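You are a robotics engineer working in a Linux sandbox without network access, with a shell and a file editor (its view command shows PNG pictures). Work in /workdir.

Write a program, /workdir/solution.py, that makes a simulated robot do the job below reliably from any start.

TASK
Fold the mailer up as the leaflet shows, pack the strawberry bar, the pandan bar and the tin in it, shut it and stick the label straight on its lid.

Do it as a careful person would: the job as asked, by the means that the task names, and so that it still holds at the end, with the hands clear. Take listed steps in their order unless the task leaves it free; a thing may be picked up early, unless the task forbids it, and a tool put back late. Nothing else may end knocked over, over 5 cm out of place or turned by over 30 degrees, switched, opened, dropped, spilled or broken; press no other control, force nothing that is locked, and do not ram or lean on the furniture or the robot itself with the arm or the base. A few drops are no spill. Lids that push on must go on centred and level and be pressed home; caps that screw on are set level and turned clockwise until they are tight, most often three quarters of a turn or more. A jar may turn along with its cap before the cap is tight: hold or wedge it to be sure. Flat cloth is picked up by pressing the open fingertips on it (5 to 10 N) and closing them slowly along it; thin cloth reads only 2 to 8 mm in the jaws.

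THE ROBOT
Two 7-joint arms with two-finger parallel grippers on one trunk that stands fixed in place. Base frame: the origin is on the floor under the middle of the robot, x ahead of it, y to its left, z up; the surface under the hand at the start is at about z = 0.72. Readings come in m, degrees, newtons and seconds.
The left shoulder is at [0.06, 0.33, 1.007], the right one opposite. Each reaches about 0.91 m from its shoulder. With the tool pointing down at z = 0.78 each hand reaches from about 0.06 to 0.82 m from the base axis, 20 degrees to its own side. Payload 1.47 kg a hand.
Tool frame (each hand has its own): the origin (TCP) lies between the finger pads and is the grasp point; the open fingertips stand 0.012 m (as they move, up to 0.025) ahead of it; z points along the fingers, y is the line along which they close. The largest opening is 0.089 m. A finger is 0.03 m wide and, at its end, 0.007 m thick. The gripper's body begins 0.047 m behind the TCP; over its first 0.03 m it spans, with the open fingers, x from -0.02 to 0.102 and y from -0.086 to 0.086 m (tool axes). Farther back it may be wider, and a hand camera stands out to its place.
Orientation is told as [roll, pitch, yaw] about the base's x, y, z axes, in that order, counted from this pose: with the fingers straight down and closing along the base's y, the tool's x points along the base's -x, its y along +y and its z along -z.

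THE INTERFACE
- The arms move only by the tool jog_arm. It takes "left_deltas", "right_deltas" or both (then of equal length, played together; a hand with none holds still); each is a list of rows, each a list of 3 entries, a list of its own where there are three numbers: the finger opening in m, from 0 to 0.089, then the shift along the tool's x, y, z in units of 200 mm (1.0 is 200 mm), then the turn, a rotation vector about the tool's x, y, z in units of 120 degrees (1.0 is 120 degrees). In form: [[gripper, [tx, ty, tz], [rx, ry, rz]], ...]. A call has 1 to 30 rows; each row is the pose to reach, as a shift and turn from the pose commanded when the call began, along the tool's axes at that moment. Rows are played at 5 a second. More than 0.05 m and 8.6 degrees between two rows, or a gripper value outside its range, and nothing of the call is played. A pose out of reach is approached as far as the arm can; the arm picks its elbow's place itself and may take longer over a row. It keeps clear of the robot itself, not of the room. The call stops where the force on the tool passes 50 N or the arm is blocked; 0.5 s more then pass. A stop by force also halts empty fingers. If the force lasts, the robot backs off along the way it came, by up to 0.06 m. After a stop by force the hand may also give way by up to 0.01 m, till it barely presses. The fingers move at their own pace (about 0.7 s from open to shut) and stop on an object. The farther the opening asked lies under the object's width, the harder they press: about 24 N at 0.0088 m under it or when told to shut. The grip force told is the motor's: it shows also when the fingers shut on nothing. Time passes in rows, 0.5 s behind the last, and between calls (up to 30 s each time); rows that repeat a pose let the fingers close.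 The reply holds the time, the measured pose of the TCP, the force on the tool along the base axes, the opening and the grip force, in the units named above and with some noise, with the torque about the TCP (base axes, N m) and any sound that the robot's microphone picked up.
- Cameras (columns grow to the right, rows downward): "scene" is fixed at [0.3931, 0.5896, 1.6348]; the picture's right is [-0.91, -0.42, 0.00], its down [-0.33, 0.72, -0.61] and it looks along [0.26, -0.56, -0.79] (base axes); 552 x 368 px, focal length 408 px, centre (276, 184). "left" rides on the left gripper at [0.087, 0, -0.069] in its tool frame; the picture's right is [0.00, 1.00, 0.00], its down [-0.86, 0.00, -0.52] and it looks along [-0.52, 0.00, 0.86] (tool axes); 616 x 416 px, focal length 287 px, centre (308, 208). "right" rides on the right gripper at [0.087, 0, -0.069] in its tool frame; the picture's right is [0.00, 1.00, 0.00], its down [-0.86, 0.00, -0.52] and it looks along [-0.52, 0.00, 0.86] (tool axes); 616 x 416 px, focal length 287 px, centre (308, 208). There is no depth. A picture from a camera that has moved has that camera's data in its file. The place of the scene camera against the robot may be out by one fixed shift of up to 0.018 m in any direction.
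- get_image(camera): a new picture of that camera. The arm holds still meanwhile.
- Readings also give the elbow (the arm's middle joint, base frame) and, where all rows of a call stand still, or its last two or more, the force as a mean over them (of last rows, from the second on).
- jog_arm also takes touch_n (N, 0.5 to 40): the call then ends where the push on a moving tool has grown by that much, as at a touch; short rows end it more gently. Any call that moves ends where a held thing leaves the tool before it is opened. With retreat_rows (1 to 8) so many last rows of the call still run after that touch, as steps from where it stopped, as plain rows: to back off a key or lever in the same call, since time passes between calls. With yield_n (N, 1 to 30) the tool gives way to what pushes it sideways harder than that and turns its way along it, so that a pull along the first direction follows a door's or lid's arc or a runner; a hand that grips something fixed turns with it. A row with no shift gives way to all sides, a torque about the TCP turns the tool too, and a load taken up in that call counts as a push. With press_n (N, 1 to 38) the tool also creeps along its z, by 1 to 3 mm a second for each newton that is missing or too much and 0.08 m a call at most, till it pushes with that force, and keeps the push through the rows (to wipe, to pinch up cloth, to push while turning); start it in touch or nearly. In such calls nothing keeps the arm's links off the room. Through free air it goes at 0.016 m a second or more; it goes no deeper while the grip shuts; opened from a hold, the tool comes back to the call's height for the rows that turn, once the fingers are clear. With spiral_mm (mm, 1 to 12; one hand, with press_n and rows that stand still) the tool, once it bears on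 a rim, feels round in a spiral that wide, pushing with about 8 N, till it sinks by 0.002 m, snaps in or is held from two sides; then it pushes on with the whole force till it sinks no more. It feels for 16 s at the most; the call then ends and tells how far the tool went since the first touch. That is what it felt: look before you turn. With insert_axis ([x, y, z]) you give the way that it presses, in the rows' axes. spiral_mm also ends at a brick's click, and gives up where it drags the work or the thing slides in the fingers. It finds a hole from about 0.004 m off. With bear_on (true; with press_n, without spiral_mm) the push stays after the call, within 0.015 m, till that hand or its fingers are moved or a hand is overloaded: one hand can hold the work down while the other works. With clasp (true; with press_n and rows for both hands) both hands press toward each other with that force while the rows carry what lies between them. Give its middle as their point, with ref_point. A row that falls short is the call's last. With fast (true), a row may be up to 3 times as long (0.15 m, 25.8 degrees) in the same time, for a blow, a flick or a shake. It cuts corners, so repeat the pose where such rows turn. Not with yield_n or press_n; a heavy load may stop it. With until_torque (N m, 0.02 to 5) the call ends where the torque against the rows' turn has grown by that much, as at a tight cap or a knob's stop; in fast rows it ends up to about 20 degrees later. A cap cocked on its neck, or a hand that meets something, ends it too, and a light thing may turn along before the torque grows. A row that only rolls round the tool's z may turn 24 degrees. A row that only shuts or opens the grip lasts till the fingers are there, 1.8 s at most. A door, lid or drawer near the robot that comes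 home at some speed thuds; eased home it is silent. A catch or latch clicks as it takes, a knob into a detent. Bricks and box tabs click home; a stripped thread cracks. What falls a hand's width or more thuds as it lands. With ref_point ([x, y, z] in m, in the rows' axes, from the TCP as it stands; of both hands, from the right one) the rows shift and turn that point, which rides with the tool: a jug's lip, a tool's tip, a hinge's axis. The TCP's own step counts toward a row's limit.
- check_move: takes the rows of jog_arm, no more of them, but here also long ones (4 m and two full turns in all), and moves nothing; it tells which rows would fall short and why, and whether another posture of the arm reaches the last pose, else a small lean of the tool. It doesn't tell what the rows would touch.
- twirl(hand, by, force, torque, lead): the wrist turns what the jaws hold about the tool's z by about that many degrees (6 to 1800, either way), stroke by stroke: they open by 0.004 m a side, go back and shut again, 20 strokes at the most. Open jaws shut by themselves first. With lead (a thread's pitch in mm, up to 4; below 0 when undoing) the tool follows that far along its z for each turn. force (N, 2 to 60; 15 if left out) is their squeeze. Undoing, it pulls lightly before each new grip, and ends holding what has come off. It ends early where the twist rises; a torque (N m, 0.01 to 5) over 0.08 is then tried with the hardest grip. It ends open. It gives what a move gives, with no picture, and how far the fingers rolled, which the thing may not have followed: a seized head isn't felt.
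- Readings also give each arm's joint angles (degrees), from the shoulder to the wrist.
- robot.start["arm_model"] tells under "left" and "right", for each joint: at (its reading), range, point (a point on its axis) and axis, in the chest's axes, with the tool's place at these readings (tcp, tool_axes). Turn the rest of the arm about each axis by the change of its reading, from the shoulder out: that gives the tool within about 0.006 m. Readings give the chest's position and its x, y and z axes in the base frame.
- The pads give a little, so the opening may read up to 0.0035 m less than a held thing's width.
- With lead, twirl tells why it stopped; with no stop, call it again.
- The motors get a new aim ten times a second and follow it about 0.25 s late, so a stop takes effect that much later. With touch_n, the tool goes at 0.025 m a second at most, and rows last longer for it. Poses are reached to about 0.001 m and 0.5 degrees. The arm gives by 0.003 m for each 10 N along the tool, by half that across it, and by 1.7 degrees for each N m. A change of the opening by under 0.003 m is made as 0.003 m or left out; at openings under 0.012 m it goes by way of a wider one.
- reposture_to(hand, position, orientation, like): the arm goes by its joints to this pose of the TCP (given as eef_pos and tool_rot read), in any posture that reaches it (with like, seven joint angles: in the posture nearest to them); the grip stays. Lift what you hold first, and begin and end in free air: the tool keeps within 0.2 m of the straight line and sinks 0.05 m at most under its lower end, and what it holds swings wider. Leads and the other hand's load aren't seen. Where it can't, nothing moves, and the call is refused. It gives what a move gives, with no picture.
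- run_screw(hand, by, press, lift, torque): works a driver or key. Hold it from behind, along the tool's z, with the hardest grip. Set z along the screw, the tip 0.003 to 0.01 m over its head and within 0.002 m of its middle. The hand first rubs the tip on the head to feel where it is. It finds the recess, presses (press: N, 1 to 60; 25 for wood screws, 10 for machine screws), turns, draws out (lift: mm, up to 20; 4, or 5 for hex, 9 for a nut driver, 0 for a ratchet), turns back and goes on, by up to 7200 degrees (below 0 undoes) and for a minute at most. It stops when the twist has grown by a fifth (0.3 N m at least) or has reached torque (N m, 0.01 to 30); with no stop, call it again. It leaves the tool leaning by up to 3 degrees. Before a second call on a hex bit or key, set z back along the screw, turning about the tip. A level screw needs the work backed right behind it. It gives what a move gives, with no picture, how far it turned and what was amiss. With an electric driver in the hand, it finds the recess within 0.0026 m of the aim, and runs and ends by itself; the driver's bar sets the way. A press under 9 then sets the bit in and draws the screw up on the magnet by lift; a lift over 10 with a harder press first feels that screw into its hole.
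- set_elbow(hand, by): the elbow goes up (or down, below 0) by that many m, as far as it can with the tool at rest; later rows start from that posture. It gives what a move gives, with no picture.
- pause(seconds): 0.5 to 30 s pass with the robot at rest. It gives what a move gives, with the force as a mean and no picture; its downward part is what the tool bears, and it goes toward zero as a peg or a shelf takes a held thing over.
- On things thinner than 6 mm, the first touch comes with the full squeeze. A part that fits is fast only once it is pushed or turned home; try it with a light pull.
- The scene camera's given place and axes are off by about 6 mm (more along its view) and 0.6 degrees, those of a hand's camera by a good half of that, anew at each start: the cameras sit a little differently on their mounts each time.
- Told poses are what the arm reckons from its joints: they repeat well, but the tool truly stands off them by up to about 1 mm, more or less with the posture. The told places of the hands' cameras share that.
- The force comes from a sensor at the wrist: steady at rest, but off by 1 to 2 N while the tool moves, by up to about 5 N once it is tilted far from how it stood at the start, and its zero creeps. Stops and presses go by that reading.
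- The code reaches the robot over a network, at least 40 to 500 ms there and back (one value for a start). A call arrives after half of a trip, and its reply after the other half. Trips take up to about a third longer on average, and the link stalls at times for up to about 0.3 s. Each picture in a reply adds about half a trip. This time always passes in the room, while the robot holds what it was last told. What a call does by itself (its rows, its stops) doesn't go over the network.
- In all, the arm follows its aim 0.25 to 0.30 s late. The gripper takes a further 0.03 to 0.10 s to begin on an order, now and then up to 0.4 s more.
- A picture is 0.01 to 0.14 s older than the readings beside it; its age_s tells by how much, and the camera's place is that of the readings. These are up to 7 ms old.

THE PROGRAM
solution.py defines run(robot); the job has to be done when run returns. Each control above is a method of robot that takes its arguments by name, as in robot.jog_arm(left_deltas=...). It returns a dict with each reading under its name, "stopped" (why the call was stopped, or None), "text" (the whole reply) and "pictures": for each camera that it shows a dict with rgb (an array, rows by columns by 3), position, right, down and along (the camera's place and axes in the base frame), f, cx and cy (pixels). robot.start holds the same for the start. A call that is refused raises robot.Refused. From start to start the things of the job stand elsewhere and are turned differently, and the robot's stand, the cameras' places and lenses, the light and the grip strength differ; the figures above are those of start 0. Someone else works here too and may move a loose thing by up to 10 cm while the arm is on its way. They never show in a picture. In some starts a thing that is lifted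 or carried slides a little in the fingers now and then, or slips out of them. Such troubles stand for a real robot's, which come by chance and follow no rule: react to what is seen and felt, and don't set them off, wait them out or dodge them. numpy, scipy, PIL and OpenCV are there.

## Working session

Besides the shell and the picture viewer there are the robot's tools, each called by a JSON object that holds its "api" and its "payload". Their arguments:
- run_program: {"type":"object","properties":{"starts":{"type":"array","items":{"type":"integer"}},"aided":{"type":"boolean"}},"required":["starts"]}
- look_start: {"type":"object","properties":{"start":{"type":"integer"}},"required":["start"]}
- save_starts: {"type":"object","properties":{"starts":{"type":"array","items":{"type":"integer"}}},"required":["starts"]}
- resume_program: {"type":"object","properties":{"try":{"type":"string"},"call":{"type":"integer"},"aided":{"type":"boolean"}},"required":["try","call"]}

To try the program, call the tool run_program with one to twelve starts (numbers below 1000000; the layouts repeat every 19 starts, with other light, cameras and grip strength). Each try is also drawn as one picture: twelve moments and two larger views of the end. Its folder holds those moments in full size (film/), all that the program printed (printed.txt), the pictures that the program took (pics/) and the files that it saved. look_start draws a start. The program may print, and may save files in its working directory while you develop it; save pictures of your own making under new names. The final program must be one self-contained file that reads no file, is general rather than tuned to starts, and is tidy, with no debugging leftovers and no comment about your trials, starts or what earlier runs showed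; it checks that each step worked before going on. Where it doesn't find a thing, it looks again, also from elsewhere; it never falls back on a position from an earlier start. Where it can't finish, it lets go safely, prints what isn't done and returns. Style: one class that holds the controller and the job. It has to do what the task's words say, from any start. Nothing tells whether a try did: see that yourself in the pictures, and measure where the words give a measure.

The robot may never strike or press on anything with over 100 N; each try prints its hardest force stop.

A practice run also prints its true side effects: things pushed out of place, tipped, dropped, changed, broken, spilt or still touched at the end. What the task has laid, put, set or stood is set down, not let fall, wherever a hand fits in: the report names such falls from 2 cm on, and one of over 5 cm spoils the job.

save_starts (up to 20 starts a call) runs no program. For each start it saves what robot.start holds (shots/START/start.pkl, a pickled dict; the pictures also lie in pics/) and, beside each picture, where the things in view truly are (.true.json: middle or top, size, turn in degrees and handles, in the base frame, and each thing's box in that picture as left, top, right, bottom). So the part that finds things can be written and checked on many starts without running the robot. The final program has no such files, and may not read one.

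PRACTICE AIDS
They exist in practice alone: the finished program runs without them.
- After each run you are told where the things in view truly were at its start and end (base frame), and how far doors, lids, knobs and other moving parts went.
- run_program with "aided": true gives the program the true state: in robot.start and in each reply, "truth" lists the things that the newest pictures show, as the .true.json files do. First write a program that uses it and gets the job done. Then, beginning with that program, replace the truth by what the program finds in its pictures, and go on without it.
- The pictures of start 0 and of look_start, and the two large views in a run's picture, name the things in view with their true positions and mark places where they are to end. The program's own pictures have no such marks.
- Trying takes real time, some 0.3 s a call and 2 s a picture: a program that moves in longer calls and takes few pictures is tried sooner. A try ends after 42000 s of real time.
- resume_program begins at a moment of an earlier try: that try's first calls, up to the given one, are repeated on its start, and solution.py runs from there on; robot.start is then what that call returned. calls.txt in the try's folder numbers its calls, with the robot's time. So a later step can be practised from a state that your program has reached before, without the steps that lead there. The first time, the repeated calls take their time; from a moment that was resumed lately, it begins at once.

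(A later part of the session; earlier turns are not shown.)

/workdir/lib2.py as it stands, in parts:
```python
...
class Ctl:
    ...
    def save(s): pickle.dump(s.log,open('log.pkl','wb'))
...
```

{"api": "run_program", "payload": {"starts": [1000,1001,1002,1003,1004,1005,1006,1007,1008,1009], "aided": false}}

```text
start 1000: the program ran to its end; ended at 1331 s after 712 calls; force stops 0; side effects: none; picture: runs/089_start1000/film.png
truly, at the start (base frame, m): mailer middle [0.405, 0.082, 0.721], turned -79.0 degrees; strawberry bar middle [0.577, -0.155, 0.735], turned -104.0 degrees; mailer inside top [0.409, 0.083, 0.723], turned -79.0 degrees; pandan bar middle [0.649, -0.171, 0.735], turned -101.0 degrees; tin middle [0.589, -0.268, 0.738], turned -102.0 degrees; label middle [0.637, 0.365, 0.795], turned -66.0 degrees; mailer left back ear middle [0.474, 0.213, 0.721], turned to 0.0 degrees (shut 90.0, open 0.0); mailer left outer wall middle [0.38, 0.211, 0.721], turned to -0.0 degrees (shut 90.0, open 0.0); mailer left wall top middle [0.372, 0.251, 0.721], turned to 0.0 degrees (shut 90.0, open 0.0); mailer back wall middle [0.498, 0.1, 0.721], turned to -0.0 degrees (shut 90.0, open 0.0); mailer left inner wall middle [0.365, 0.291, 0.721], turned to 0.0 degrees (shut 90.0, open 0.0); mailer left front ear middle [0.292, 0.178, 0.721], turned to -0.0 degrees (shut 90.0, open 0.0); mailer left lid wing middle [0.567, 0.226, 0.721], turned to 0.0 degrees (shut 90.0, open 0.0); mailer front wall middle [0.313, 0.065, 0.721], turned to -0.0 degrees (shut 90.0, open 0.0); mailer right inner wall middle [0.446, -0.126, 0.721], turned to 0.0 degrees (shut 90.0, open 0.0); mailer lid middle [0.588, 0.118, 0.721], turned to -0.0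 degrees (shut 90.0, open 0.0)
truly, at the end (base frame, m): label middle [0.449, -0.042, 0.796], turned -99.0 degrees; mailer right wall top middle [0.437, -0.114, 0.797], turned to 87.2 degrees (shut 90.0, open 0.0); barcode reader middle [0.39, 0.64, 0.742], turned -30.0 degrees; mailer right outer wall middle [0.436, -0.117, 0.759], turned to 89.6 degrees (shut 90.0, open 0.0); mailer right lid wing middle [0.44, -0.106, 0.766], turned to 90.7 degrees (shut 90.0, open 0.0); mailer right inner wall middle [0.437, -0.11, 0.76], turned to 92.2 degrees (shut 90.0, open 0.0); label feeder middle [0.671, 0.38, 0.757], turned -66.0 degrees; mailer left wall top middle [0.463, 0.065, 0.797], turned to 88.8 degrees (shut 90.0, open 0.0); sample board middle [0.598, -0.201, 0.723], turned -102.0 degrees; mailer left outer wall middle [0.463, 0.068, 0.759], turned to 89.6 degrees (shut 90.0, open 0.0)
truly, parts that move: mailer left back ear turns from 90 (shut) to 0 (open) degrees: 0 at the start, -74.6 to 154.2 on the way, 89.5 at the end; mailer left outer wall turns from 90 (shut) to 0 (open) degrees: -0 at the start, -0 to 90.3 on the way, 89.6 at the end; mailer left wall top turns from 90 (shut) to 0 (open) degrees: 0 at the start, -0.4 to 90 on the way, 88.8 at the end; mailer back wall turns from 90 (shut) to 0 (open) degrees: -0 at the start, -0 to 161.4 on the way, 90.9 at the end; mailer left inner wall turns from 90 (shut) to 0 (open) degrees: 0 at the start, -0.1 to 109.4 on the way, 90.6 at the end; mailer left front ear turns from 90 (shut) to 0 (open) degrees: -0 at the start, -69.3 to 154.8 on the way, 89.5 at the end; mailer left lid wing turns from 90 (shut) to 0 (open) degrees: 0 at the start, 0 to 154.4 on the way, 90.5 at the end; mailer front wall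 turns from 90 (shut) to 0 (open) degrees: -0 at the start, -0 to 160.1 on the way, 89.4 at the end

start 1001: the program ran to its end; ended at 1413 s after 701 calls; force stops 0; side effects: none; picture: runs/089_start1001/film.png
truly, at the start (base frame, m): mailer middle [0.346, 0.15, 0.721], turned -83.0 degrees; strawberry bar middle [0.537, -0.072, 0.735], turned -93.0 degrees; mailer inside top [0.35, 0.15, 0.723], turned -83.0 degrees; pandan bar middle [0.611, -0.073, 0.735], turned -90.0 degrees; tin middle [0.57, -0.181, 0.738], turned -91.0 degrees; label middle [0.537, 0.44, 0.795], turned -77.0 degrees; mailer left back ear middle [0.425, 0.275, 0.721], turned to 0.0 degrees (shut 90.0, open 0.0); mailer left lid wing middle [0.518, 0.281, 0.721], turned to 0.0 degrees (shut 90.0, open 0.0); mailer left outer wall middle [0.331, 0.28, 0.721], turned to -0.0 degrees (shut 90.0, open 0.0); mailer left wall top middle [0.326, 0.32, 0.721], turned to 0.0 degrees (shut 90.0, open 0.0); mailer left inner wall middle [0.321, 0.36, 0.721], turned to 0.0 degrees (shut 90.0, open 0.0); mailer back wall middle [0.44, 0.161, 0.721], turned to -0.0 degrees (shut 90.0, open 0.0); label feeder middle [0.573, 0.448, 0.757], turned -77.0 degrees; mailer lid middle [0.531, 0.172, 0.721], turned to -0.0 degrees (shut 90.0, open 0.0); mailer right inner wall middle [0.371, -0.061, 0.721], turned to 0.0 degrees (shut 90.0, open 0.0); mailer right wall top middle [0.366, -0.021, 0.721], turned to 0.0 degrees (shut 90.0, open 0.0)
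truly, at the end (base frame, m): label middle [0.414, -0.043, 0.796], turned -97.0 degrees; label feeder middle [0.573, 0.448, 0.757], turned -77.0 degrees; mailer right wall top middle [0.402, -0.114, 0.797], turned to 89.1 degrees (shut 90.0, open 0.0); mailer right outer wall middle [0.401, -0.117, 0.759], turned to 89.6 degrees (shut 90.0, open 0.0); mailer right lid wing middle [0.405, -0.106, 0.766], turned to 90.7 degrees (shut 90.0, open 0.0); mailer right inner wall middle [0.402, -0.11, 0.76], turned to 90.3 degrees (shut 90.0, open 0.0); mailer left wall top middle [0.429, 0.065, 0.797], turned to 89.1 degrees (shut 90.0, open 0.0); barcode reader middle [0.34, 0.69, 0.742], turned -30.0 degrees; mailer left outer wall middle [0.429, 0.068, 0.759], turned to 89.6 degrees (shut 90.0, open 0.0)
truly, parts that move: mailer left back ear turns from 90 (shut) to 0 (open) degrees: 0 at the start, -73.4 to 152.6 on the way, 89.5 at the end; mailer left lid wing turns from 90 (shut) to 0 (open) degrees: 0 at the start, 0 to 154.9 on the way, 91.1 at the end; mailer left outer wall turns from 90 (shut) to 0 (open) degrees: -0 at the start, -0 to 90.3 on the way, 89.6 at the end; mailer left wall top turns from 90 (shut) to 0 (open) degrees: 0 at the start, -0.2 to 90.3 on the way, 89.1 at the end; mailer left inner wall turns from 90 (shut) to 0 (open) degrees: 0 at the start, 0 to 109.2 on the way, 90.4 at the end; mailer back wall turns from 90 (shut) to 0 (open) degrees: -0 at the start, -0 to 161 on the way, 90.9 at the end; mailer lid turns from 90 (shut) to 0 (open) degrees: -0 at the start, -1.4 to 91.5 on the way, 91.5 at the end; mailer right inner wall turns from 90 (shut) to 0 (open) degrees: 0 at the start, 0 to 107.1 on the way, 90.3 at the end

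start 1002: the program ran to its end; ended at 1365 s after 680 calls; force stops 0; side effects: none; picture: runs/089_start1002/film.png
truly, at the start (base frame, m): mailer middle [0.524, 0.162, 0.721], turned -120.0 degrees; strawberry bar middle [0.676, -0.134, 0.735], turned -85.0 degrees; mailer inside top [0.527, 0.16, 0.723], turned -120.0 degrees; pandan bar middle [0.749, -0.125, 0.735], turned -82.0 degrees; tin middle [0.724, -0.237, 0.738], turned -83.0 degrees; label middle [0.733, 0.386, 0.795], turned -88.0 degrees; mailer front wall middle [0.443, 0.209, 0.721], turned to 0.0 degrees (shut 90.0, open 0.0); mailer right front ear middle [0.386, 0.109, 0.721], turned to -0.0 degrees (shut 90.0, open 0.0); mailer right inner wall middle [0.418, -0.022, 0.721], turned to 0.0 degrees (shut 90.0, open 0.0); mailer left front ear middle [0.501, 0.308, 0.721], turned to -0.0 degrees (shut 90.0, open 0.0); sample board middle [0.71, -0.17, 0.723], turned -83.0 degrees; mailer right wall top middle [0.438, 0.013, 0.721], turned to 0.0 degrees (shut 90.0, open 0.0); mailer right lid wing middle [0.63, -0.026, 0.721], turned to 0.0 degrees (shut 90.0, open 0.0); mailer right outer wall middle [0.458, 0.049, 0.721], turned to -0.0 degrees (shut 90.0, open 0.0); mailer right back ear middle [0.546, 0.016, 0.721], turned to 0.0 degrees (shut 90.0, open 0.0); mailer left outer wall middle [0.589, 0.275, 0.721], turned to -0.0 degrees (shut 90.0, open 0.0)
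truly, at the end (base frame, m): label middle [0.475, -0.043, 0.796], turned -99.0 degrees; mailer right wall top middle [0.461, -0.113, 0.796], turned to 90.8 degrees (shut 90.0, open 0.0); mailer right outer wall middle [0.461, -0.117, 0.759], turned to 89.6 degrees (shut 90.0, open 0.0); mailer right lid wing middle [0.465, -0.105, 0.766], turned to 91.1 degrees (shut 90.0, open 0.0); mailer right inner wall middle [0.462, -0.11, 0.759], turned to 88.6 degrees (shut 90.0, open 0.0); mailer left wall top middle [0.488, 0.065, 0.796], turned to 93.7 degrees (shut 90.0, open 0.0); barcode reader middle [0.49, 0.69, 0.742], turned -30.0 degrees
truly, parts that move: mailer front wall turns from 90 (shut) to 0 (open) degrees: 0 at the start, -0.1 to 158.9 on the way, 89.4 at the end; mailer right front ear turns from 90 (shut) to 0 (open) degrees: -0 at the start, -65.3 to 154 on the way, 89.5 at the end; mailer right inner wall turns from 90 (shut) to 0 (open) degrees: 0 at the start, 0 to 110 on the way, 88.6 at the end; mailer left front ear turns from 90 (shut) to 0 (open) degrees: -0 at the start, -65.3 to 158.9 on the way, 89.5 at the end; mailer right wall top turns from 90 (shut) to 0 (open) degrees: 0 at the start, -0.3 to 92 on the way, 90.8 at the end; mailer right lid wing turns from 90 (shut) to 0 (open) degrees: 0 at the start, 0 to 155.2 on the way, 91.1 at the end; mailer right outer wall turns from 90 (shut) to 0 (open) degrees: -0 at the start, -0.1 to 90.3 on the way, 89.6 at the end; mailer right back ear turns from 90 (shut) to 0 (open) degrees: 0 at the start, -72.6 to 152.8 on the way, 89.5 at the end

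start 1003: the program ran to its end; ended at 1585 s after 800 calls; force stops 0; side effects: none; picture: runs/089_start1003/film.png
truly, at the start (base frame, m): mailer middle [0.376, 0.03, 0.721], turned -63.0 degrees; strawberry bar middle [0.534, -0.39, 0.735], turned 44.0 degrees; mailer inside top [0.38, 0.032, 0.723], turned -63.0 degrees; pandan bar middle [0.48, -0.339, 0.735], turned 47.0 degrees; tin middle [0.583, -0.287, 0.738], turned 46.0 degrees; label middle [0.536, 0.333, 0.795], turned -72.0 degrees; mailer back wall middle [0.46, 0.072, 0.721], turned to -0.0 degrees (shut 90.0, open 0.0); mailer right inner wall middle [0.472, -0.159, 0.721], turned to 0.0 degrees (shut 90.0, open 0.0); mailer right wall top middle [0.453, -0.123, 0.721], turned to 0.0 degrees (shut 90.0, open 0.0); mailer lid middle [0.542, 0.114, 0.721], turned to -0.0 degrees (shut 90.0, open 0.0); sample board middle [0.54, -0.34, 0.723], turned 46.0 degrees; mailer right back ear middle [0.511, -0.031, 0.721], turned to 0.0 degrees (shut 90.0, open 0.0); mailer left back ear middle [0.407, 0.175, 0.721], turned to 0.0 degrees (shut 90.0, open 0.0); mailer right outer wall middle [0.435, -0.087, 0.721], turned to -0.0 degrees (shut 90.0, open 0.0); mailer right front ear middle [0.345, -0.115, 0.721], turned to -0.0 degrees (shut 90.0, open 0.0); mailer right lid wing middle [0.591, 0.016, 0.721], turned to 0.0 degrees (shut 90.0, open 0.0)
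truly, at the end (base frame, m): label middle [0.449, -0.041, 0.796], turned -99.0 degrees; label feeder middle [0.571, 0.344, 0.757], turned -72.0 degrees; barcode reader middle [0.34, 0.59, 0.742], turned -30.0 degrees; sample board middle [0.54, -0.34, 0.723], turned 46.0 degrees; mailer right wall top middle [0.436, -0.112, 0.797], turned to 89.6 degrees (shut 90.0, open 0.0); mailer right outer wall middle [0.435, -0.115, 0.759], turned to 89.6 degrees (shut 90.0, open 0.0); mailer right lid wing middle [0.439, -0.104, 0.766], turned to 90.9 degrees (shut 90.0, open 0.0); mailer right inner wall middle [0.436, -0.108, 0.76], turned to 89.9 degrees (shut 90.0, open 0.0); mailer left wall top middle [0.463, 0.066, 0.796], turned to 93.7 degrees (shut 90.0, open 0.0); mailer left outer wall middle [0.464, 0.069, 0.759], turned to 89.7 degrees (shut 90.0, open 0.0)
truly, parts that move: mailer back wall turns from 90 (shut) to 0 (open) degrees: -0 at the start, -0 to 161.6 on the way, 90.9 at the end; mailer right inner wall turns from 90 (shut) to 0 (open) degrees: 0 at the start, 0 to 109.1 on the way, 89.9 at the end; mailer right wall top turns from 90 (shut) to 0 (open) degrees: 0 at the start, -0.4 to 90.8 on the way, 89.6 at the end; mailer lid turns from 90 (shut) to 0 (open) degrees: -0 at the start, -1.5 to 91.5 on the way, 91.5 at the end; mailer right back ear turns from 90 (shut) to 0 (open) degrees: 0 at the start, -75.2 to 152.9 on the way, 89.5 at the end; mailer left back ear turns from 90 (shut) to 0 (open) degrees: 0 at the start, -75.2 to 153.9 on the way, 89.5 at the end; mailer right outer wall turns from 90 (shut) to 0 (open) degrees: -0 at the start, -0 to 90.3 on the way, 89.6 at the end; mailer right front ear turns from 90 (shut) to 0 (open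) degrees: -0 at the start, -68.1 to 154.8 on the way, 89.5 at the end
Trying again: the pandan bar is not in the hand.
Trying again: the right arm was stopped on its way.
Trying again: the right arm was stopped on its way.

start 1004: the program ran to its end; ended at 1376 s after 655 calls; force stops 0; side effects: none; picture: runs/089_start1004/film.png
truly, at the start (base frame, m): mailer middle [0.56, 0.016, 0.721], turned -87.0 degrees; strawberry bar middle [0.701, -0.198, 0.735], turned -91.0 degrees; mailer inside top [0.564, 0.016, 0.723], turned -87.0 degrees; pandan bar middle [0.775, -0.197, 0.735], turned -88.0 degrees; tin middle [0.737, -0.306, 0.738], turned -89.0 degrees; label middle [0.691, 0.333, 0.795], turned -120.0 degrees; mailer left front ear middle [0.462, 0.126, 0.721], turned to -0.0 degrees (shut 90.0, open 0.0); mailer left outer wall middle [0.553, 0.147, 0.721], turned to -0.0 degrees (shut 90.0, open 0.0); mailer left wall top middle [0.551, 0.187, 0.721], turned to 0.0 degrees (shut 90.0, open 0.0); mailer left inner wall middle [0.549, 0.227, 0.721], turned to 0.0 degrees (shut 90.0, open 0.0); mailer front wall middle [0.467, 0.011, 0.721], turned to 0.0 degrees (shut 90.0, open 0.0); mailer left back ear middle [0.647, 0.136, 0.721], turned to 0.0 degrees (shut 90.0, open 0.0); mailer right front ear middle [0.474, -0.104, 0.721], turned to -0.0 degrees (shut 90.0, open 0.0); mailer right inner wall middle [0.572, -0.196, 0.721], turned to 0.0 degrees (shut 90.0, open 0.0); mailer right wall top middle [0.57, -0.156, 0.721], turned to 0.0 degrees (shut 90.0, open 0.0); mailer back wall middle [0.654, 0.021, 0.721], turned to -0.0 degrees (shut 90.0, open 0.0)
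truly, at the end (base frame, m): label middle [0.464, -0.04, 0.796], turned -94.0 degrees; barcode reader middle [0.49, 0.59, 0.742], turned -30.0 degrees; mailer right wall top middle [0.457, -0.115, 0.796], turned to 91.8 degrees (shut 90.0, open 0.0); mailer right outer wall middle [0.457, -0.118, 0.759], turned to 89.6 degrees (shut 90.0, open 0.0); mailer right lid wing middle [0.46, -0.106, 0.766], turned to 90.5 degrees (shut 90.0, open 0.0); mailer right inner wall middle [0.457, -0.111, 0.759], turned to 87.7 degrees (shut 90.0, open 0.0); mailer left wall top middle [0.469, 0.065, 0.796], turned to 92.0 degrees (shut 90.0, open 0.0); mailer left outer wall middle [0.469, 0.069, 0.759], turned to 89.6 degrees (shut 90.0, open 0.0)
truly, parts that move: mailer left front ear turns from 90 (shut) to 0 (open) degrees: -0 at the start, -66.9 to 154.9 on the way, 89.5 at the end; mailer left outer wall turns from 90 (shut) to 0 (open) degrees: -0 at the start, -0 to 90.3 on the way, 89.6 at the end; mailer left wall top turns from 90 (shut) to 0 (open) degrees: 0 at the start, -0.4 to 93.2 on the way, 92 at the end; mailer left inner wall turns from 90 (shut) to 0 (open) degrees: 0 at the start, 0 to 109.4 on the way, 87.4 at the end; mailer front wall turns from 90 (shut) to 0 (open) degrees: 0 at the start, 0 to 159.4 on the way, 89.4 at the end; mailer left back ear turns from 90 (shut) to 0 (open) degrees: 0 at the start, -73.6 to 152 on the way, 89.5 at the end; mailer right front ear turns from 90 (shut) to 0 (open) degrees: -0 at the start, -66.9 to 157.8 on the way, 89.5 at the end; mailer right inner wall turns from 90 (shut) to 0 (open) degrees: 0 at the start, 0 to 109.6 on the way, 87.7 at the end

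start 1005: the program ran to its end; ended at 1400 s after 710 calls; force stops 0; side effects: none; picture: runs/089_start1005/film.png
truly, at the start (base frame, m): mailer middle [0.467, 0.007, 0.721], turned -112.0 degrees; strawberry bar middle [0.608, -0.31, 0.735], turned -74.0 degrees; mailer inside top [0.471, 0.006, 0.723], turned -112.0 degrees; pandan bar middle [0.678, -0.287, 0.735], turned -71.0 degrees; tin middle [0.675, -0.402, 0.738], turned -72.0 degrees; label middle [0.639, 0.349, 0.795], turned -93.0 degrees; sample board middle [0.649, -0.339, 0.723], turned -72.0 degrees; mailer right lid wing middle [0.598, -0.164, 0.721], turned to 0.0 degrees (shut 90.0, open 0.0); mailer left front ear middle [0.424, 0.149, 0.721], turned to -0.0 degrees (shut 90.0, open 0.0); mailer left outer wall middle [0.516, 0.129, 0.721], turned to -0.0 degrees (shut 90.0, open 0.0); mailer right back ear middle [0.51, -0.134, 0.721], turned to 0.0 degrees (shut 90.0, open 0.0); mailer left wall top middle [0.531, 0.167, 0.721], turned to 0.0 degrees (shut 90.0, open 0.0); mailer front wall middle [0.38, 0.042, 0.721], turned to 0.0 degrees (shut 90.0, open 0.0); mailer left inner wall middle [0.547, 0.204, 0.721], turned to 0.0 degrees (shut 90.0, open 0.0); mailer right inner wall middle [0.388, -0.189, 0.721], turned to 0.0 degrees (shut 90.0, open 0.0); mailer right wall top middle [0.403, -0.152, 0.721], turned to 0.0 degrees (shut 90.0, open 0.0)
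truly, at the end (base frame, m): label middle [0.465, -0.005, 0.796], turned -97.0 degrees; barcode reader middle [0.44, 0.59, 0.742], turned -30.0 degrees; mailer left wall top middle [0.476, 0.101, 0.796], turned to 91.4 degrees (shut 90.0, open 0.0); mailer right wall top middle [0.453, -0.078, 0.796], turned to 91.3 degrees (shut 90.0, open 0.0); label feeder middle [0.676, 0.347, 0.757], turned -93.0 degrees; mailer left outer wall middle [0.477, 0.104, 0.759], turned to 89.6 degrees (shut 90.0, open 0.0); sample board middle [0.649, -0.339, 0.723], turned -72.0 degrees; mailer right outer wall middle [0.452, -0.081, 0.759], turned to 89.6 degrees (shut 90.0, open 0.0); mailer right inner wall middle [0.453, -0.074, 0.759], turned to 88.2 degrees (shut 90.0, open 0.0)
truly, parts that move: mailer right lid wing turns from 90 (shut) to 0 (open) degrees: 0 at the start, -0.3 to 154.8 on the way, 90.8 at the end; mailer left front ear turns from 90 (shut) to 0 (open) degrees: -0 at the start, -66.9 to 154.5 on the way, 89.5 at the end; mailer left outer wall turns from 90 (shut) to 0 (open) degrees: -0 at the start, -0 to 90.3 on the way, 89.6 at the end; mailer right back ear turns from 90 (shut) to 0 (open) degrees: 0 at the start, -72.9 to 154.4 on the way, 89.5 at the end; mailer left wall top turns from 90 (shut) to 0 (open) degrees: 0 at the start, -0.3 to 92.6 on the way, 91.4 at the end; mailer front wall turns from 90 (shut) to 0 (open) degrees: 0 at the start, 0 to 159.4 on the way, 89.4 at the end; mailer left inner wall turns from 90 (shut) to 0 (open) degrees: 0 at the start, 0 to 110.1 on the way, 88.1 at the end; mailer right inner wall turns from 90 (shut) to 0 (open) degrees: 0 at the start, 0 to 109.5 on the way, 88.2 at the end
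Trying again: the strawberry bar is not in the hand.

start 1006: the program ran to its end; ended at 1341 s after 664 calls; force stops 0; side effects: none; picture: runs/089_start1006/film.png
truly, at the start (base frame, m): mailer middle [0.39, 0.007, 0.721], turned -82.0 degrees; strawberry bar middle [0.601, -0.331, 0.735], turned 81.0 degrees; mailer inside top [0.394, 0.008, 0.723], turned -82.0 degrees; pandan bar middle [0.528, -0.323, 0.735], turned 84.0 degrees; tin middle [0.579, -0.22, 0.738], turned 83.0 degrees; label middle [0.628, 0.374, 0.795], turned -105.0 degrees; mailer left back ear middle [0.466, 0.133, 0.721], turned to 0.0 degrees (shut 90.0, open 0.0); mailer back wall middle [0.483, 0.019, 0.721], turned to -0.0 degrees (shut 90.0, open 0.0); mailer left outer wall middle [0.372, 0.137, 0.721], turned to -0.0 degrees (shut 90.0, open 0.0); mailer left lid wing middle [0.559, 0.14, 0.721], turned to 0.0 degrees (shut 90.0, open 0.0); mailer left wall top middle [0.367, 0.177, 0.721], turned to 0.0 degrees (shut 90.0, open 0.0); mailer lid middle [0.575, 0.031, 0.721], turned to -0.0 degrees (shut 90.0, open 0.0); sample board middle [0.576, -0.288, 0.723], turned 83.0 degrees; mailer right inner wall middle [0.417, -0.203, 0.721], turned to 0.0 degrees (shut 90.0, open 0.0); mailer left inner wall middle [0.362, 0.217, 0.721], turned to 0.0 degrees (shut 90.0, open 0.0); mailer left front ear middle [0.283, 0.109, 0.721], turned to -0.0 degrees (shut 90.0, open 0.0)
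truly, at the end (base frame, m): label middle [0.451, -0.041, 0.796], turned -99.0 degrees; mailer right wall top middle [0.437, -0.115, 0.796], turned to 92.1 degrees (shut 90.0, open 0.0); barcode reader middle [0.39, 0.64, 0.742], turned -30.0 degrees; sample board middle [0.576, -0.288, 0.723], turned 83.0 degrees; mailer right outer wall middle [0.437, -0.118, 0.759], turned to 89.6 degrees (shut 90.0, open 0.0); label feeder middle [0.664, 0.364, 0.757], turned -105.0 degrees; mailer right lid wing middle [0.441, -0.107, 0.766], turned to 90.6 degrees (shut 90.0, open 0.0); mailer left wall top middle [0.463, 0.064, 0.796], turned to 91.8 degrees (shut 90.0, open 0.0)
truly, parts that move: mailer left back ear turns from 90 (shut) to 0 (open) degrees: 0 at the start, -73.1 to 153 on the way, 89.5 at the end; mailer back wall turns from 90 (shut) to 0 (open) degrees: -0 at the start, -0 to 161 on the way, 90.9 at the end; mailer left outer wall turns from 90 (shut) to 0 (open) degrees: -0 at the start, -0 to 90.3 on the way, 89.6 at the end; mailer left lid wing turns from 90 (shut) to 0 (open) degrees: 0 at the start, -0.2 to 154.1 on the way, 90.5 at the end; mailer left wall top turns from 90 (shut) to 0 (open) degrees: 0 at the start, -0.2 to 97.9 on the way, 91.8 at the end; mailer lid turns from 90 (shut) to 0 (open) degrees: -0 at the start, -1.3 to 91.5 on the way, 91.5 at the end; mailer right inner wall turns from 90 (shut) to 0 (open) degrees: 0 at the start, 0 to 109.3 on the way, 87.3 at the end; mailer left inner wall turns from 90 (shut) to 0 (open) degrees: 0 at the start, 0 to 108 on the way, 87.6 at the end

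start 1007: the program ran to its end; ended at 1478 s after 660 calls; force stops 0; side effects: none; picture: runs/089_start1007/film.png
truly, at the start (base frame, m): mailer middle [0.498, 0.005, 0.721], turned -72.0 degrees; strawberry bar middle [0.67, -0.221, 0.735], turned -121.0 degrees; mailer inside top [0.501, 0.006, 0.723], turned -72.0 degrees; pandan bar middle [0.735, -0.257, 0.735], turned -118.0 degrees; tin middle [0.65, -0.333, 0.738], turned -119.0 degrees; label middle [0.713, 0.31, 0.795], turned -79.0 degrees; mailer left outer wall middle [0.457, 0.13, 0.721], turned to -0.0 degrees (shut 90.0, open 0.0); mailer left wall top middle [0.445, 0.169, 0.721], turned to 0.0 degrees (shut 90.0, open 0.0); mailer left front ear middle [0.374, 0.087, 0.721], turned to -0.0 degrees (shut 90.0, open 0.0); mailer left inner wall middle [0.433, 0.207, 0.721], turned to 0.0 degrees (shut 90.0, open 0.0); mailer left back ear middle [0.55, 0.143, 0.721], turned to 0.0 degrees (shut 90.0, open 0.0); mailer front wall middle [0.408, -0.023, 0.721], turned to -0.0 degrees (shut 90.0, open 0.0); mailer back wall middle [0.587, 0.034, 0.721], turned to -0.0 degrees (shut 90.0, open 0.0); mailer left lid wing middle [0.641, 0.167, 0.721], turned to 0.0 degrees (shut 90.0, open 0.0); mailer right inner wall middle [0.563, -0.197, 0.721], turned to 0.0 degrees (shut 90.0, open 0.0); mailer right wall top middle [0.55, -0.158, 0.721], turned to 0.0 degrees (shut 90.0, open 0.0)
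truly, at the end (base frame, m): label middle [0.464, -0.042, 0.796], turned -95.0 degrees; barcode reader middle [0.49, 0.59, 0.742], turned -30.0 degrees; mailer right wall top middle [0.455, -0.114, 0.796], turned to 92.3 degrees (shut 90.0, open 0.0); mailer right outer wall middle [0.455, -0.118, 0.759], turned to 89.6 degrees (shut 90.0, open 0.0); mailer right lid wing middle [0.458, -0.105, 0.766], turned to 92.1 degrees (shut 90.0, open 0.0); mailer left wall top middle [0.471, 0.065, 0.796], turned to 93.6 degrees (shut 90.0, open 0.0)
truly, parts that move: mailer left outer wall turns from 90 (shut) to 0 (open) degrees: -0 at the start, -0 to 90.3 on the way, 89.7 at the end; mailer left wall top turns from 90 (shut) to 0 (open) degrees: 0 at the start, -0.4 to 98 on the way, 93.6 at the end; mailer left front ear turns from 90 (shut) to 0 (open) degrees: -0 at the start, -58.7 to 157.5 on the way, 89.5 at the end; mailer left inner wall turns from 90 (shut) to 0 (open) degrees: 0 at the start, -0.1 to 108.5 on the way, 85.8 at the end; mailer left back ear turns from 90 (shut) to 0 (open) degrees: 0 at the start, -72.2 to 154 on the way, 89.5 at the end; mailer front wall turns from 90 (shut) to 0 (open) degrees: -0 at the start, -0 to 156.9 on the way, 89.4 at the end; mailer back wall turns from 90 (shut) to 0 (open) degrees: -0 at the start, -0 to 160.7 on the way, 90.9 at the end; mailer left lid wing turns from 90 (shut) to 0 (open) degrees: 0 at the start, 0 to 153.4 on the way, 90.3 at the end

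start 1008: the program ran to its end; ended at 1590 s after 702 calls; force stops 0; side effects: none; picture: runs/089_start1008/film.png
truly, at the start (base frame, m): mailer middle [0.372, -0.025, 0.721], turned -97.0 degrees; strawberry bar middle [0.545, -0.291, 0.735], turned -102.0 degrees; mailer inside top [0.376, -0.025, 0.723], turned -97.0 degrees; pandan bar middle [0.618, -0.303, 0.735], turned -99.0 degrees; tin middle [0.561, -0.403, 0.738], turned -100.0 degrees; label middle [0.544, 0.245, 0.795], turned -93.0 degrees; mailer left back ear middle [0.478, 0.078, 0.721], turned to 0.0 degrees (shut 90.0, open 0.0); mailer back wall middle [0.466, -0.037, 0.721], turned to -0.0 degrees (shut 90.0, open 0.0); mailer left outer wall middle [0.388, 0.105, 0.721], turned to -0.0 degrees (shut 90.0, open 0.0); mailer left lid wing middle [0.57, 0.061, 0.721], turned to 0.0 degrees (shut 90.0, open 0.0); mailer lid middle [0.557, -0.048, 0.721], turned to -0.0 degrees (shut 90.0, open 0.0); mailer right inner wall middle [0.346, -0.235, 0.721], turned to 0.0 degrees (shut 90.0, open 0.0); mailer left wall top middle [0.394, 0.146, 0.721], turned to 0.0 degrees (shut 90.0, open 0.0); mailer right wall top middle [0.351, -0.195, 0.721], turned to 0.0 degrees (shut 90.0, open 0.0); mailer right outer wall middle [0.356, -0.155, 0.721], turned to -0.0 degrees (shut 90.0, open 0.0); mailer right back ear middle [0.45, -0.151, 0.721], turned to 0.0 degrees (shut 90.0, open 0.0)
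truly, at the end (base frame, m): label middle [0.451, -0.042, 0.796], turned -98.0 degrees; barcode reader middle [0.34, 0.49, 0.742], turned -30.0 degrees; sample board middle [0.568, -0.335, 0.723], turned -100.0 degrees; mailer right wall top middle [0.439, -0.114, 0.796], turned to 90.8 degrees (shut 90.0, open 0.0); label feeder middle [0.581, 0.243, 0.757], turned -93.0 degrees; mailer right outer wall middle [0.438, -0.117, 0.759], turned to 89.6 degrees (shut 90.0, open 0.0); mailer right lid wing middle [0.442, -0.106, 0.766], turned to 90.7 degrees (shut 90.0, open 0.0); strawberry wafer pack middle [0.52, 0.635, 0.731], turned -86.0 degrees; mailer left wall top middle [0.463, 0.064, 0.796], turned to 93.5 degrees (shut 90.0, open 0.0); yellow t-shirt middle [0.671, 0.503, 0.752], its own corners (two of the hem, then the upper outer ends) [[0.675, 0.424, 0.721], [0.667, 0.496, 0.721], [0.769, 0.552, 0.721], [0.594, 0.448, 0.721]], the middle of its top edge [0.694, 0.587, 0.725], 21% lying open; near empty carton flap middle [0.779, -0.235, 1.004], turned to 212.0 degrees (shut 0.0, open 190.0); mailer left outer wall middle [0.464, 0.068, 0.759], turned to 89.7 degrees (shut 90.0, open 0.0)
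truly, parts that move: mailer left back ear turns from 90 (shut) to 0 (open) degrees: 0 at the start, -73.6 to 154.4 on the way, 89.5 at the end; mailer back wall turns from 90 (shut) to 0 (open) degrees: -0 at the start, -0 to 161.1 on the way, 90.9 at the end; mailer left outer wall turns from 90 (shut) to 0 (open) degrees: -0 at the start, -0 to 90.3 on the way, 89.7 at the end; mailer left lid wing turns from 90 (shut) to 0 (open) degrees: 0 at the start, -0.5 to 154.2 on the way, 90.7 at the end; mailer lid turns from 90 (shut) to 0 (open) degrees: -0 at the start, -1.3 to 91.5 on the way, 91.5 at the end; mailer right inner wall turns from 90 (shut) to 0 (open) degrees: 0 at the start, 0 to 109.4 on the way, 88.6 at the end; mailer left wall top turns from 90 (shut) to 0 (open) degrees: 0 at the start, 0 to 98 on the way, 93.5 at the end; mailer right wall top turns from 90 (shut) to 0 (open) degrees: 0 at the start, -0.3 to 92.1 on the way, 90.8 at the end
Trying again: the right arm was stopped on its way.

start 1009: the program ran to its end; ended at 1465 s after 694 calls; force stops 0; side effects: none; picture: runs/089_start1009/film.png
truly, at the start (base frame, m): mailer middle [0.453, 0.088, 0.721], turned -94.0 degrees; strawberry bar middle [0.649, -0.159, 0.735], turned -86.0 degrees; mailer inside top [0.457, 0.088, 0.723], turned -94.0 degrees; pandan bar middle [0.722, -0.151, 0.735], turned -83.0 degrees; tin middle [0.696, -0.263, 0.738], turned -84.0 degrees; label middle [0.652, 0.405, 0.795], turned -113.0 degrees; mailer left front ear middle [0.368, 0.209, 0.721], turned to -0.0 degrees (shut 90.0, open 0.0); mailer left outer wall middle [0.461, 0.219, 0.721], turned to -0.0 degrees (shut 90.0, open 0.0); mailer left wall top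 middle [0.464, 0.26, 0.721], turned to 0.0 degrees (shut 90.0, open 0.0); mailer left inner wall middle [0.467, 0.3, 0.721], turned to 0.0 degrees (shut 90.0, open 0.0); mailer front wall middle [0.359, 0.094, 0.721], turned to -0.0 degrees (shut 90.0, open 0.0); mailer left back ear middle [0.553, 0.197, 0.721], turned to 0.0 degrees (shut 90.0, open 0.0); mailer right inner wall middle [0.439, -0.123, 0.721], turned to 0.0 degrees (shut 90.0, open 0.0); mailer right wall top middle [0.442, -0.083, 0.721], turned to 0.0 degrees (shut 90.0, open 0.0); mailer back wall middle [0.547, 0.082, 0.721], turned to -0.0 degrees (shut 90.0, open 0.0); mailer right outer wall middle [0.444, -0.043, 0.721], turned to -0.0 degrees (shut 90.0, open 0.0)
truly, at the end (base frame, m): label middle [0.453, -0.04, 0.796], turned -97.0 degrees; mailer right wall top middle [0.441, -0.114, 0.796], turned to 91.4 degrees (shut 90.0, open 0.0); barcode reader middle [0.44, 0.64, 0.742], turned -30.0 degrees; mailer right outer wall middle [0.44, -0.117, 0.759], turned to 89.6 degrees (shut 90.0, open 0.0); mailer right lid wing middle [0.444, -0.106, 0.766], turned to 90.9 degrees (shut 90.0, open 0.0); label feeder middle [0.686, 0.39, 0.757], turned -113.0 degrees; mailer left wall top middle [0.465, 0.065, 0.797], turned to 90.1 degrees (shut 90.0, open 0.0); mailer left outer wall middle [0.465, 0.068, 0.759], turned to 89.6 degrees (shut 90.0, open 0.0)
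truly, parts that move: mailer left front ear turns from 90 (shut) to 0 (open) degrees: -0 at the start, -64.7 to 154.6 on the way, 89.5 at the end; mailer left outer wall turns from 90 (shut) to 0 (open) degrees: -0 at the start, -0 to 90.3 on the way, 89.6 at the end; mailer left wall top turns from 90 (shut) to 0 (open) degrees: 0 at the start, 0 to 91.3 on the way, 90.1 at the end; mailer left inner wall turns from 90 (shut) to 0 (open) degrees: 0 at the start, -0.1 to 109.7 on the way, 89.3 at the end; mailer front wall turns from 90 (shut) to 0 (open) degrees: -0 at the start, -0 to 158.7 on the way, 89.4 at the end; mailer left back ear turns from 90 (shut) to 0 (open) degrees: 0 at the start, -74.4 to 151.4 on the way, 89.5 at the end; mailer right inner wall turns from 90 (shut) to 0 (open) degrees: 0 at the start, 0 to 109 on the way, 88.1 at the end; mailer right wall top turns from 90 (shut) to 0 (open) degrees: 0 at the start, -0.3 to 98.1 on the way, 91.4 at the end
```

```bash
cd /workdir; ls runs/089_start1003 runs/089_start1003/film | tr '\n' ' '; ls runs/089_start1003/pics | tail -44 | tr '\n' ' '; cat runs/089_start1003/pics/$(ls runs/089_start1003/pics | grep json | tail -1) | head -c 600; cat up.py
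```

```text
runs/089_start1003: calls.txt film film.png pics printed.txt solution.py  runs/089_start1003/film: 00_0s.png 01_50s.png 02_102s.png 03_148s.png 04_235s.png 05_363s.png 06_575s.png 07_751s.png 08_931s.png 09_1093s.png 10_1348s.png 11_1585s.png 623_right.json 623_right.png 634_right.json 634_right.png 637_right.json 637_right.png 641_right.json 641_right.png 654_right.json 654_right.png 657_right.json 657_right.png 660_right.json 660_right.png 664_right.json 664_right.png 681_right.json 681_right.png 684_left.json 684_left.png 688_right.json 688_right.png 700_left.json 700_left.png 703_right.json 703_right.png 723_left.json 723_left.png 727_right.json 727_right.png 747_left.json 747_left.png 750_right.json 750_right.png 785_left.json 785_left.png 788_right.json 788_right.png 797_left.json 797_left.png 812_right.json 812_right.png 863_right.json 863_right.png {"position": [0.4519, -0.2341, 1.0281], "right": [-0.9792, 0.1436, 0.1435], "down": [0.2016, 0.6079, 0.768], "along": [0.0231, 0.7809, -0.6242], "f": 287.2, "cx": 308.0, "cy": 208.0, "age_s": 0.089}import sys
from PIL import Image
# usage: up.py out scale cols rot files...
out=sys.argv[1]; sc=float(sys.argv[2]); cols=int(sys.argv[3]); rot=int(sys.argv[4]); fs=sys.argv[5:]
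from PIL import ImageDraw
ims=[Image.open(f).convert('RGB').rotate(rot,expand=True) for f in fs]
ims=[i.resize((int(i.width*sc),int(i.height*sc)),Image.LANCZOS) for i in ims]
w=max(i.width for i in ims); h=max(i.height for i in ims)
W=Image.new('RGB',(w*min(cols,len(ims)),h*((len(ims)+cols-1)//cols)))
for j,i in enumerate(ims):
    ImageDraw.Draw(i).text((3,3),fs[j].split('/')[-1],fill=(255,255,0))
    W.paste(i,(w*(j%cols),h*(j//cols)))
W.save(out)
```

```bash
cd /workdir && cat > chk.py <<'E'
import sys,glob,os
from PIL import Image,ImageDraw
ds=sorted(glob.glob(f'runs/{sys.argv[1]}_*')); n=5; w,h=300,230
for kind in('packed','final'):
    W=Image.new('RGB',(w*n,h*((len(ds)+n-1)//n)))
    for j,d in enumerate(ds):
        P=sorted(glob.glob(d+'/pics/*.png'),key=lambda p:int(os.path.basename(p).split('_')[0])); c=[p.split('_')[-1][0] for p in P]
        i=max(i for i in range(1,len(P)-1) if c[i-1:i+2]==['r','r','l']) if kind=='packed' else -1
        im=Image.open(P[i]).convert('RGB')
        im=im.crop((218,75,398,213) if kind=='packed' else (178,30,438,230)).resize((w,h),Image.LANCZOS)
        ImageDraw.Draw(im).text((3,3),d[-4:]+' '+os.path.basename(P[i]),fill=(255,0,0)); W.paste(im,(w*(j%n),h*(j//n)))
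    W.save(f'v/{kind}_{sys.argv[1]}.png')
E
python3 chk.py 089
```

```text
(no output)
```

View /workdir/v/packed_089.png

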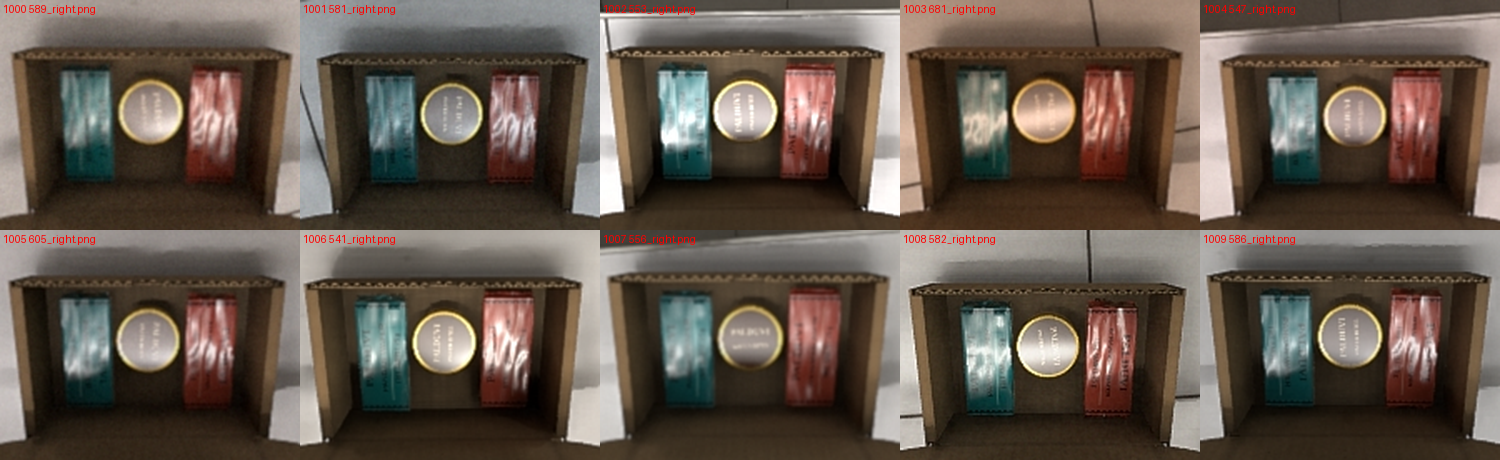

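View /workdir/v/final_089.png

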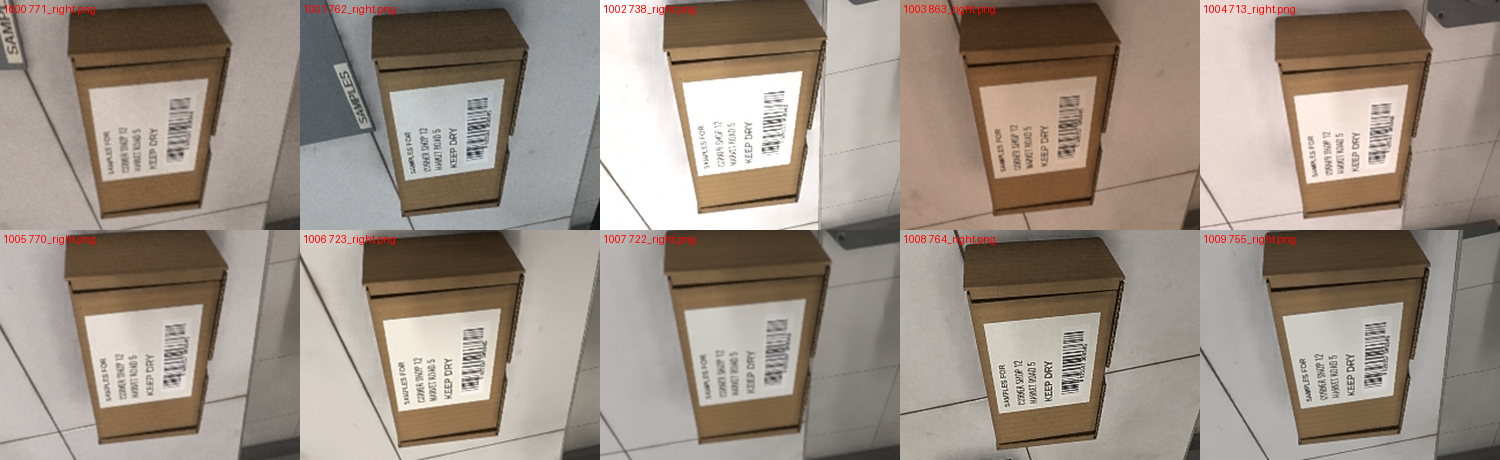

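```bash
cd /workdir && cat > chk2.py <<'E'
import sys,glob,os
from PIL import Image,ImageDraw
# the right camera's pictures of the packing stage
ims=[]
for r in sys.argv[1:]:
    P=sorted(glob.glob(f'runs/{r}/pics/*.png'),key=lambda p:int(os.path.basename(p).split('_')[0])); c=[p.split('_')[-1][0] for p in P]
    b=max(i for i in range(1,len(P)-1) if c[i-1:i+2]==['r','r','l']); a=min(i for i in range(16,len(P)) if c[i:i+3]==['r']*3)+1
    print(r,b-a+1)
    for p in P[a:b+1]:
        im=Image.open(p).convert('RGB').resize((200,135),Image.LANCZOS); ImageDraw.Draw(im).text((3,3),r[-4:]+' '+os.path.basename(p)[:5],fill=(255,255,0)); ims.append(im)
n=8; W=Image.new('RGB',(200*n,135*((len(ims)+n-1)//n)))
for j,im in enumerate(ims): W.paste(im,(200*(j%n),135*(j//n)))
W.save('v/retry.png')
E
python3 chk2.py 089_start1003 089_start1005 089_start1008
```

```text
089_start1003 29
089_start1005 18
089_start1008 15
```

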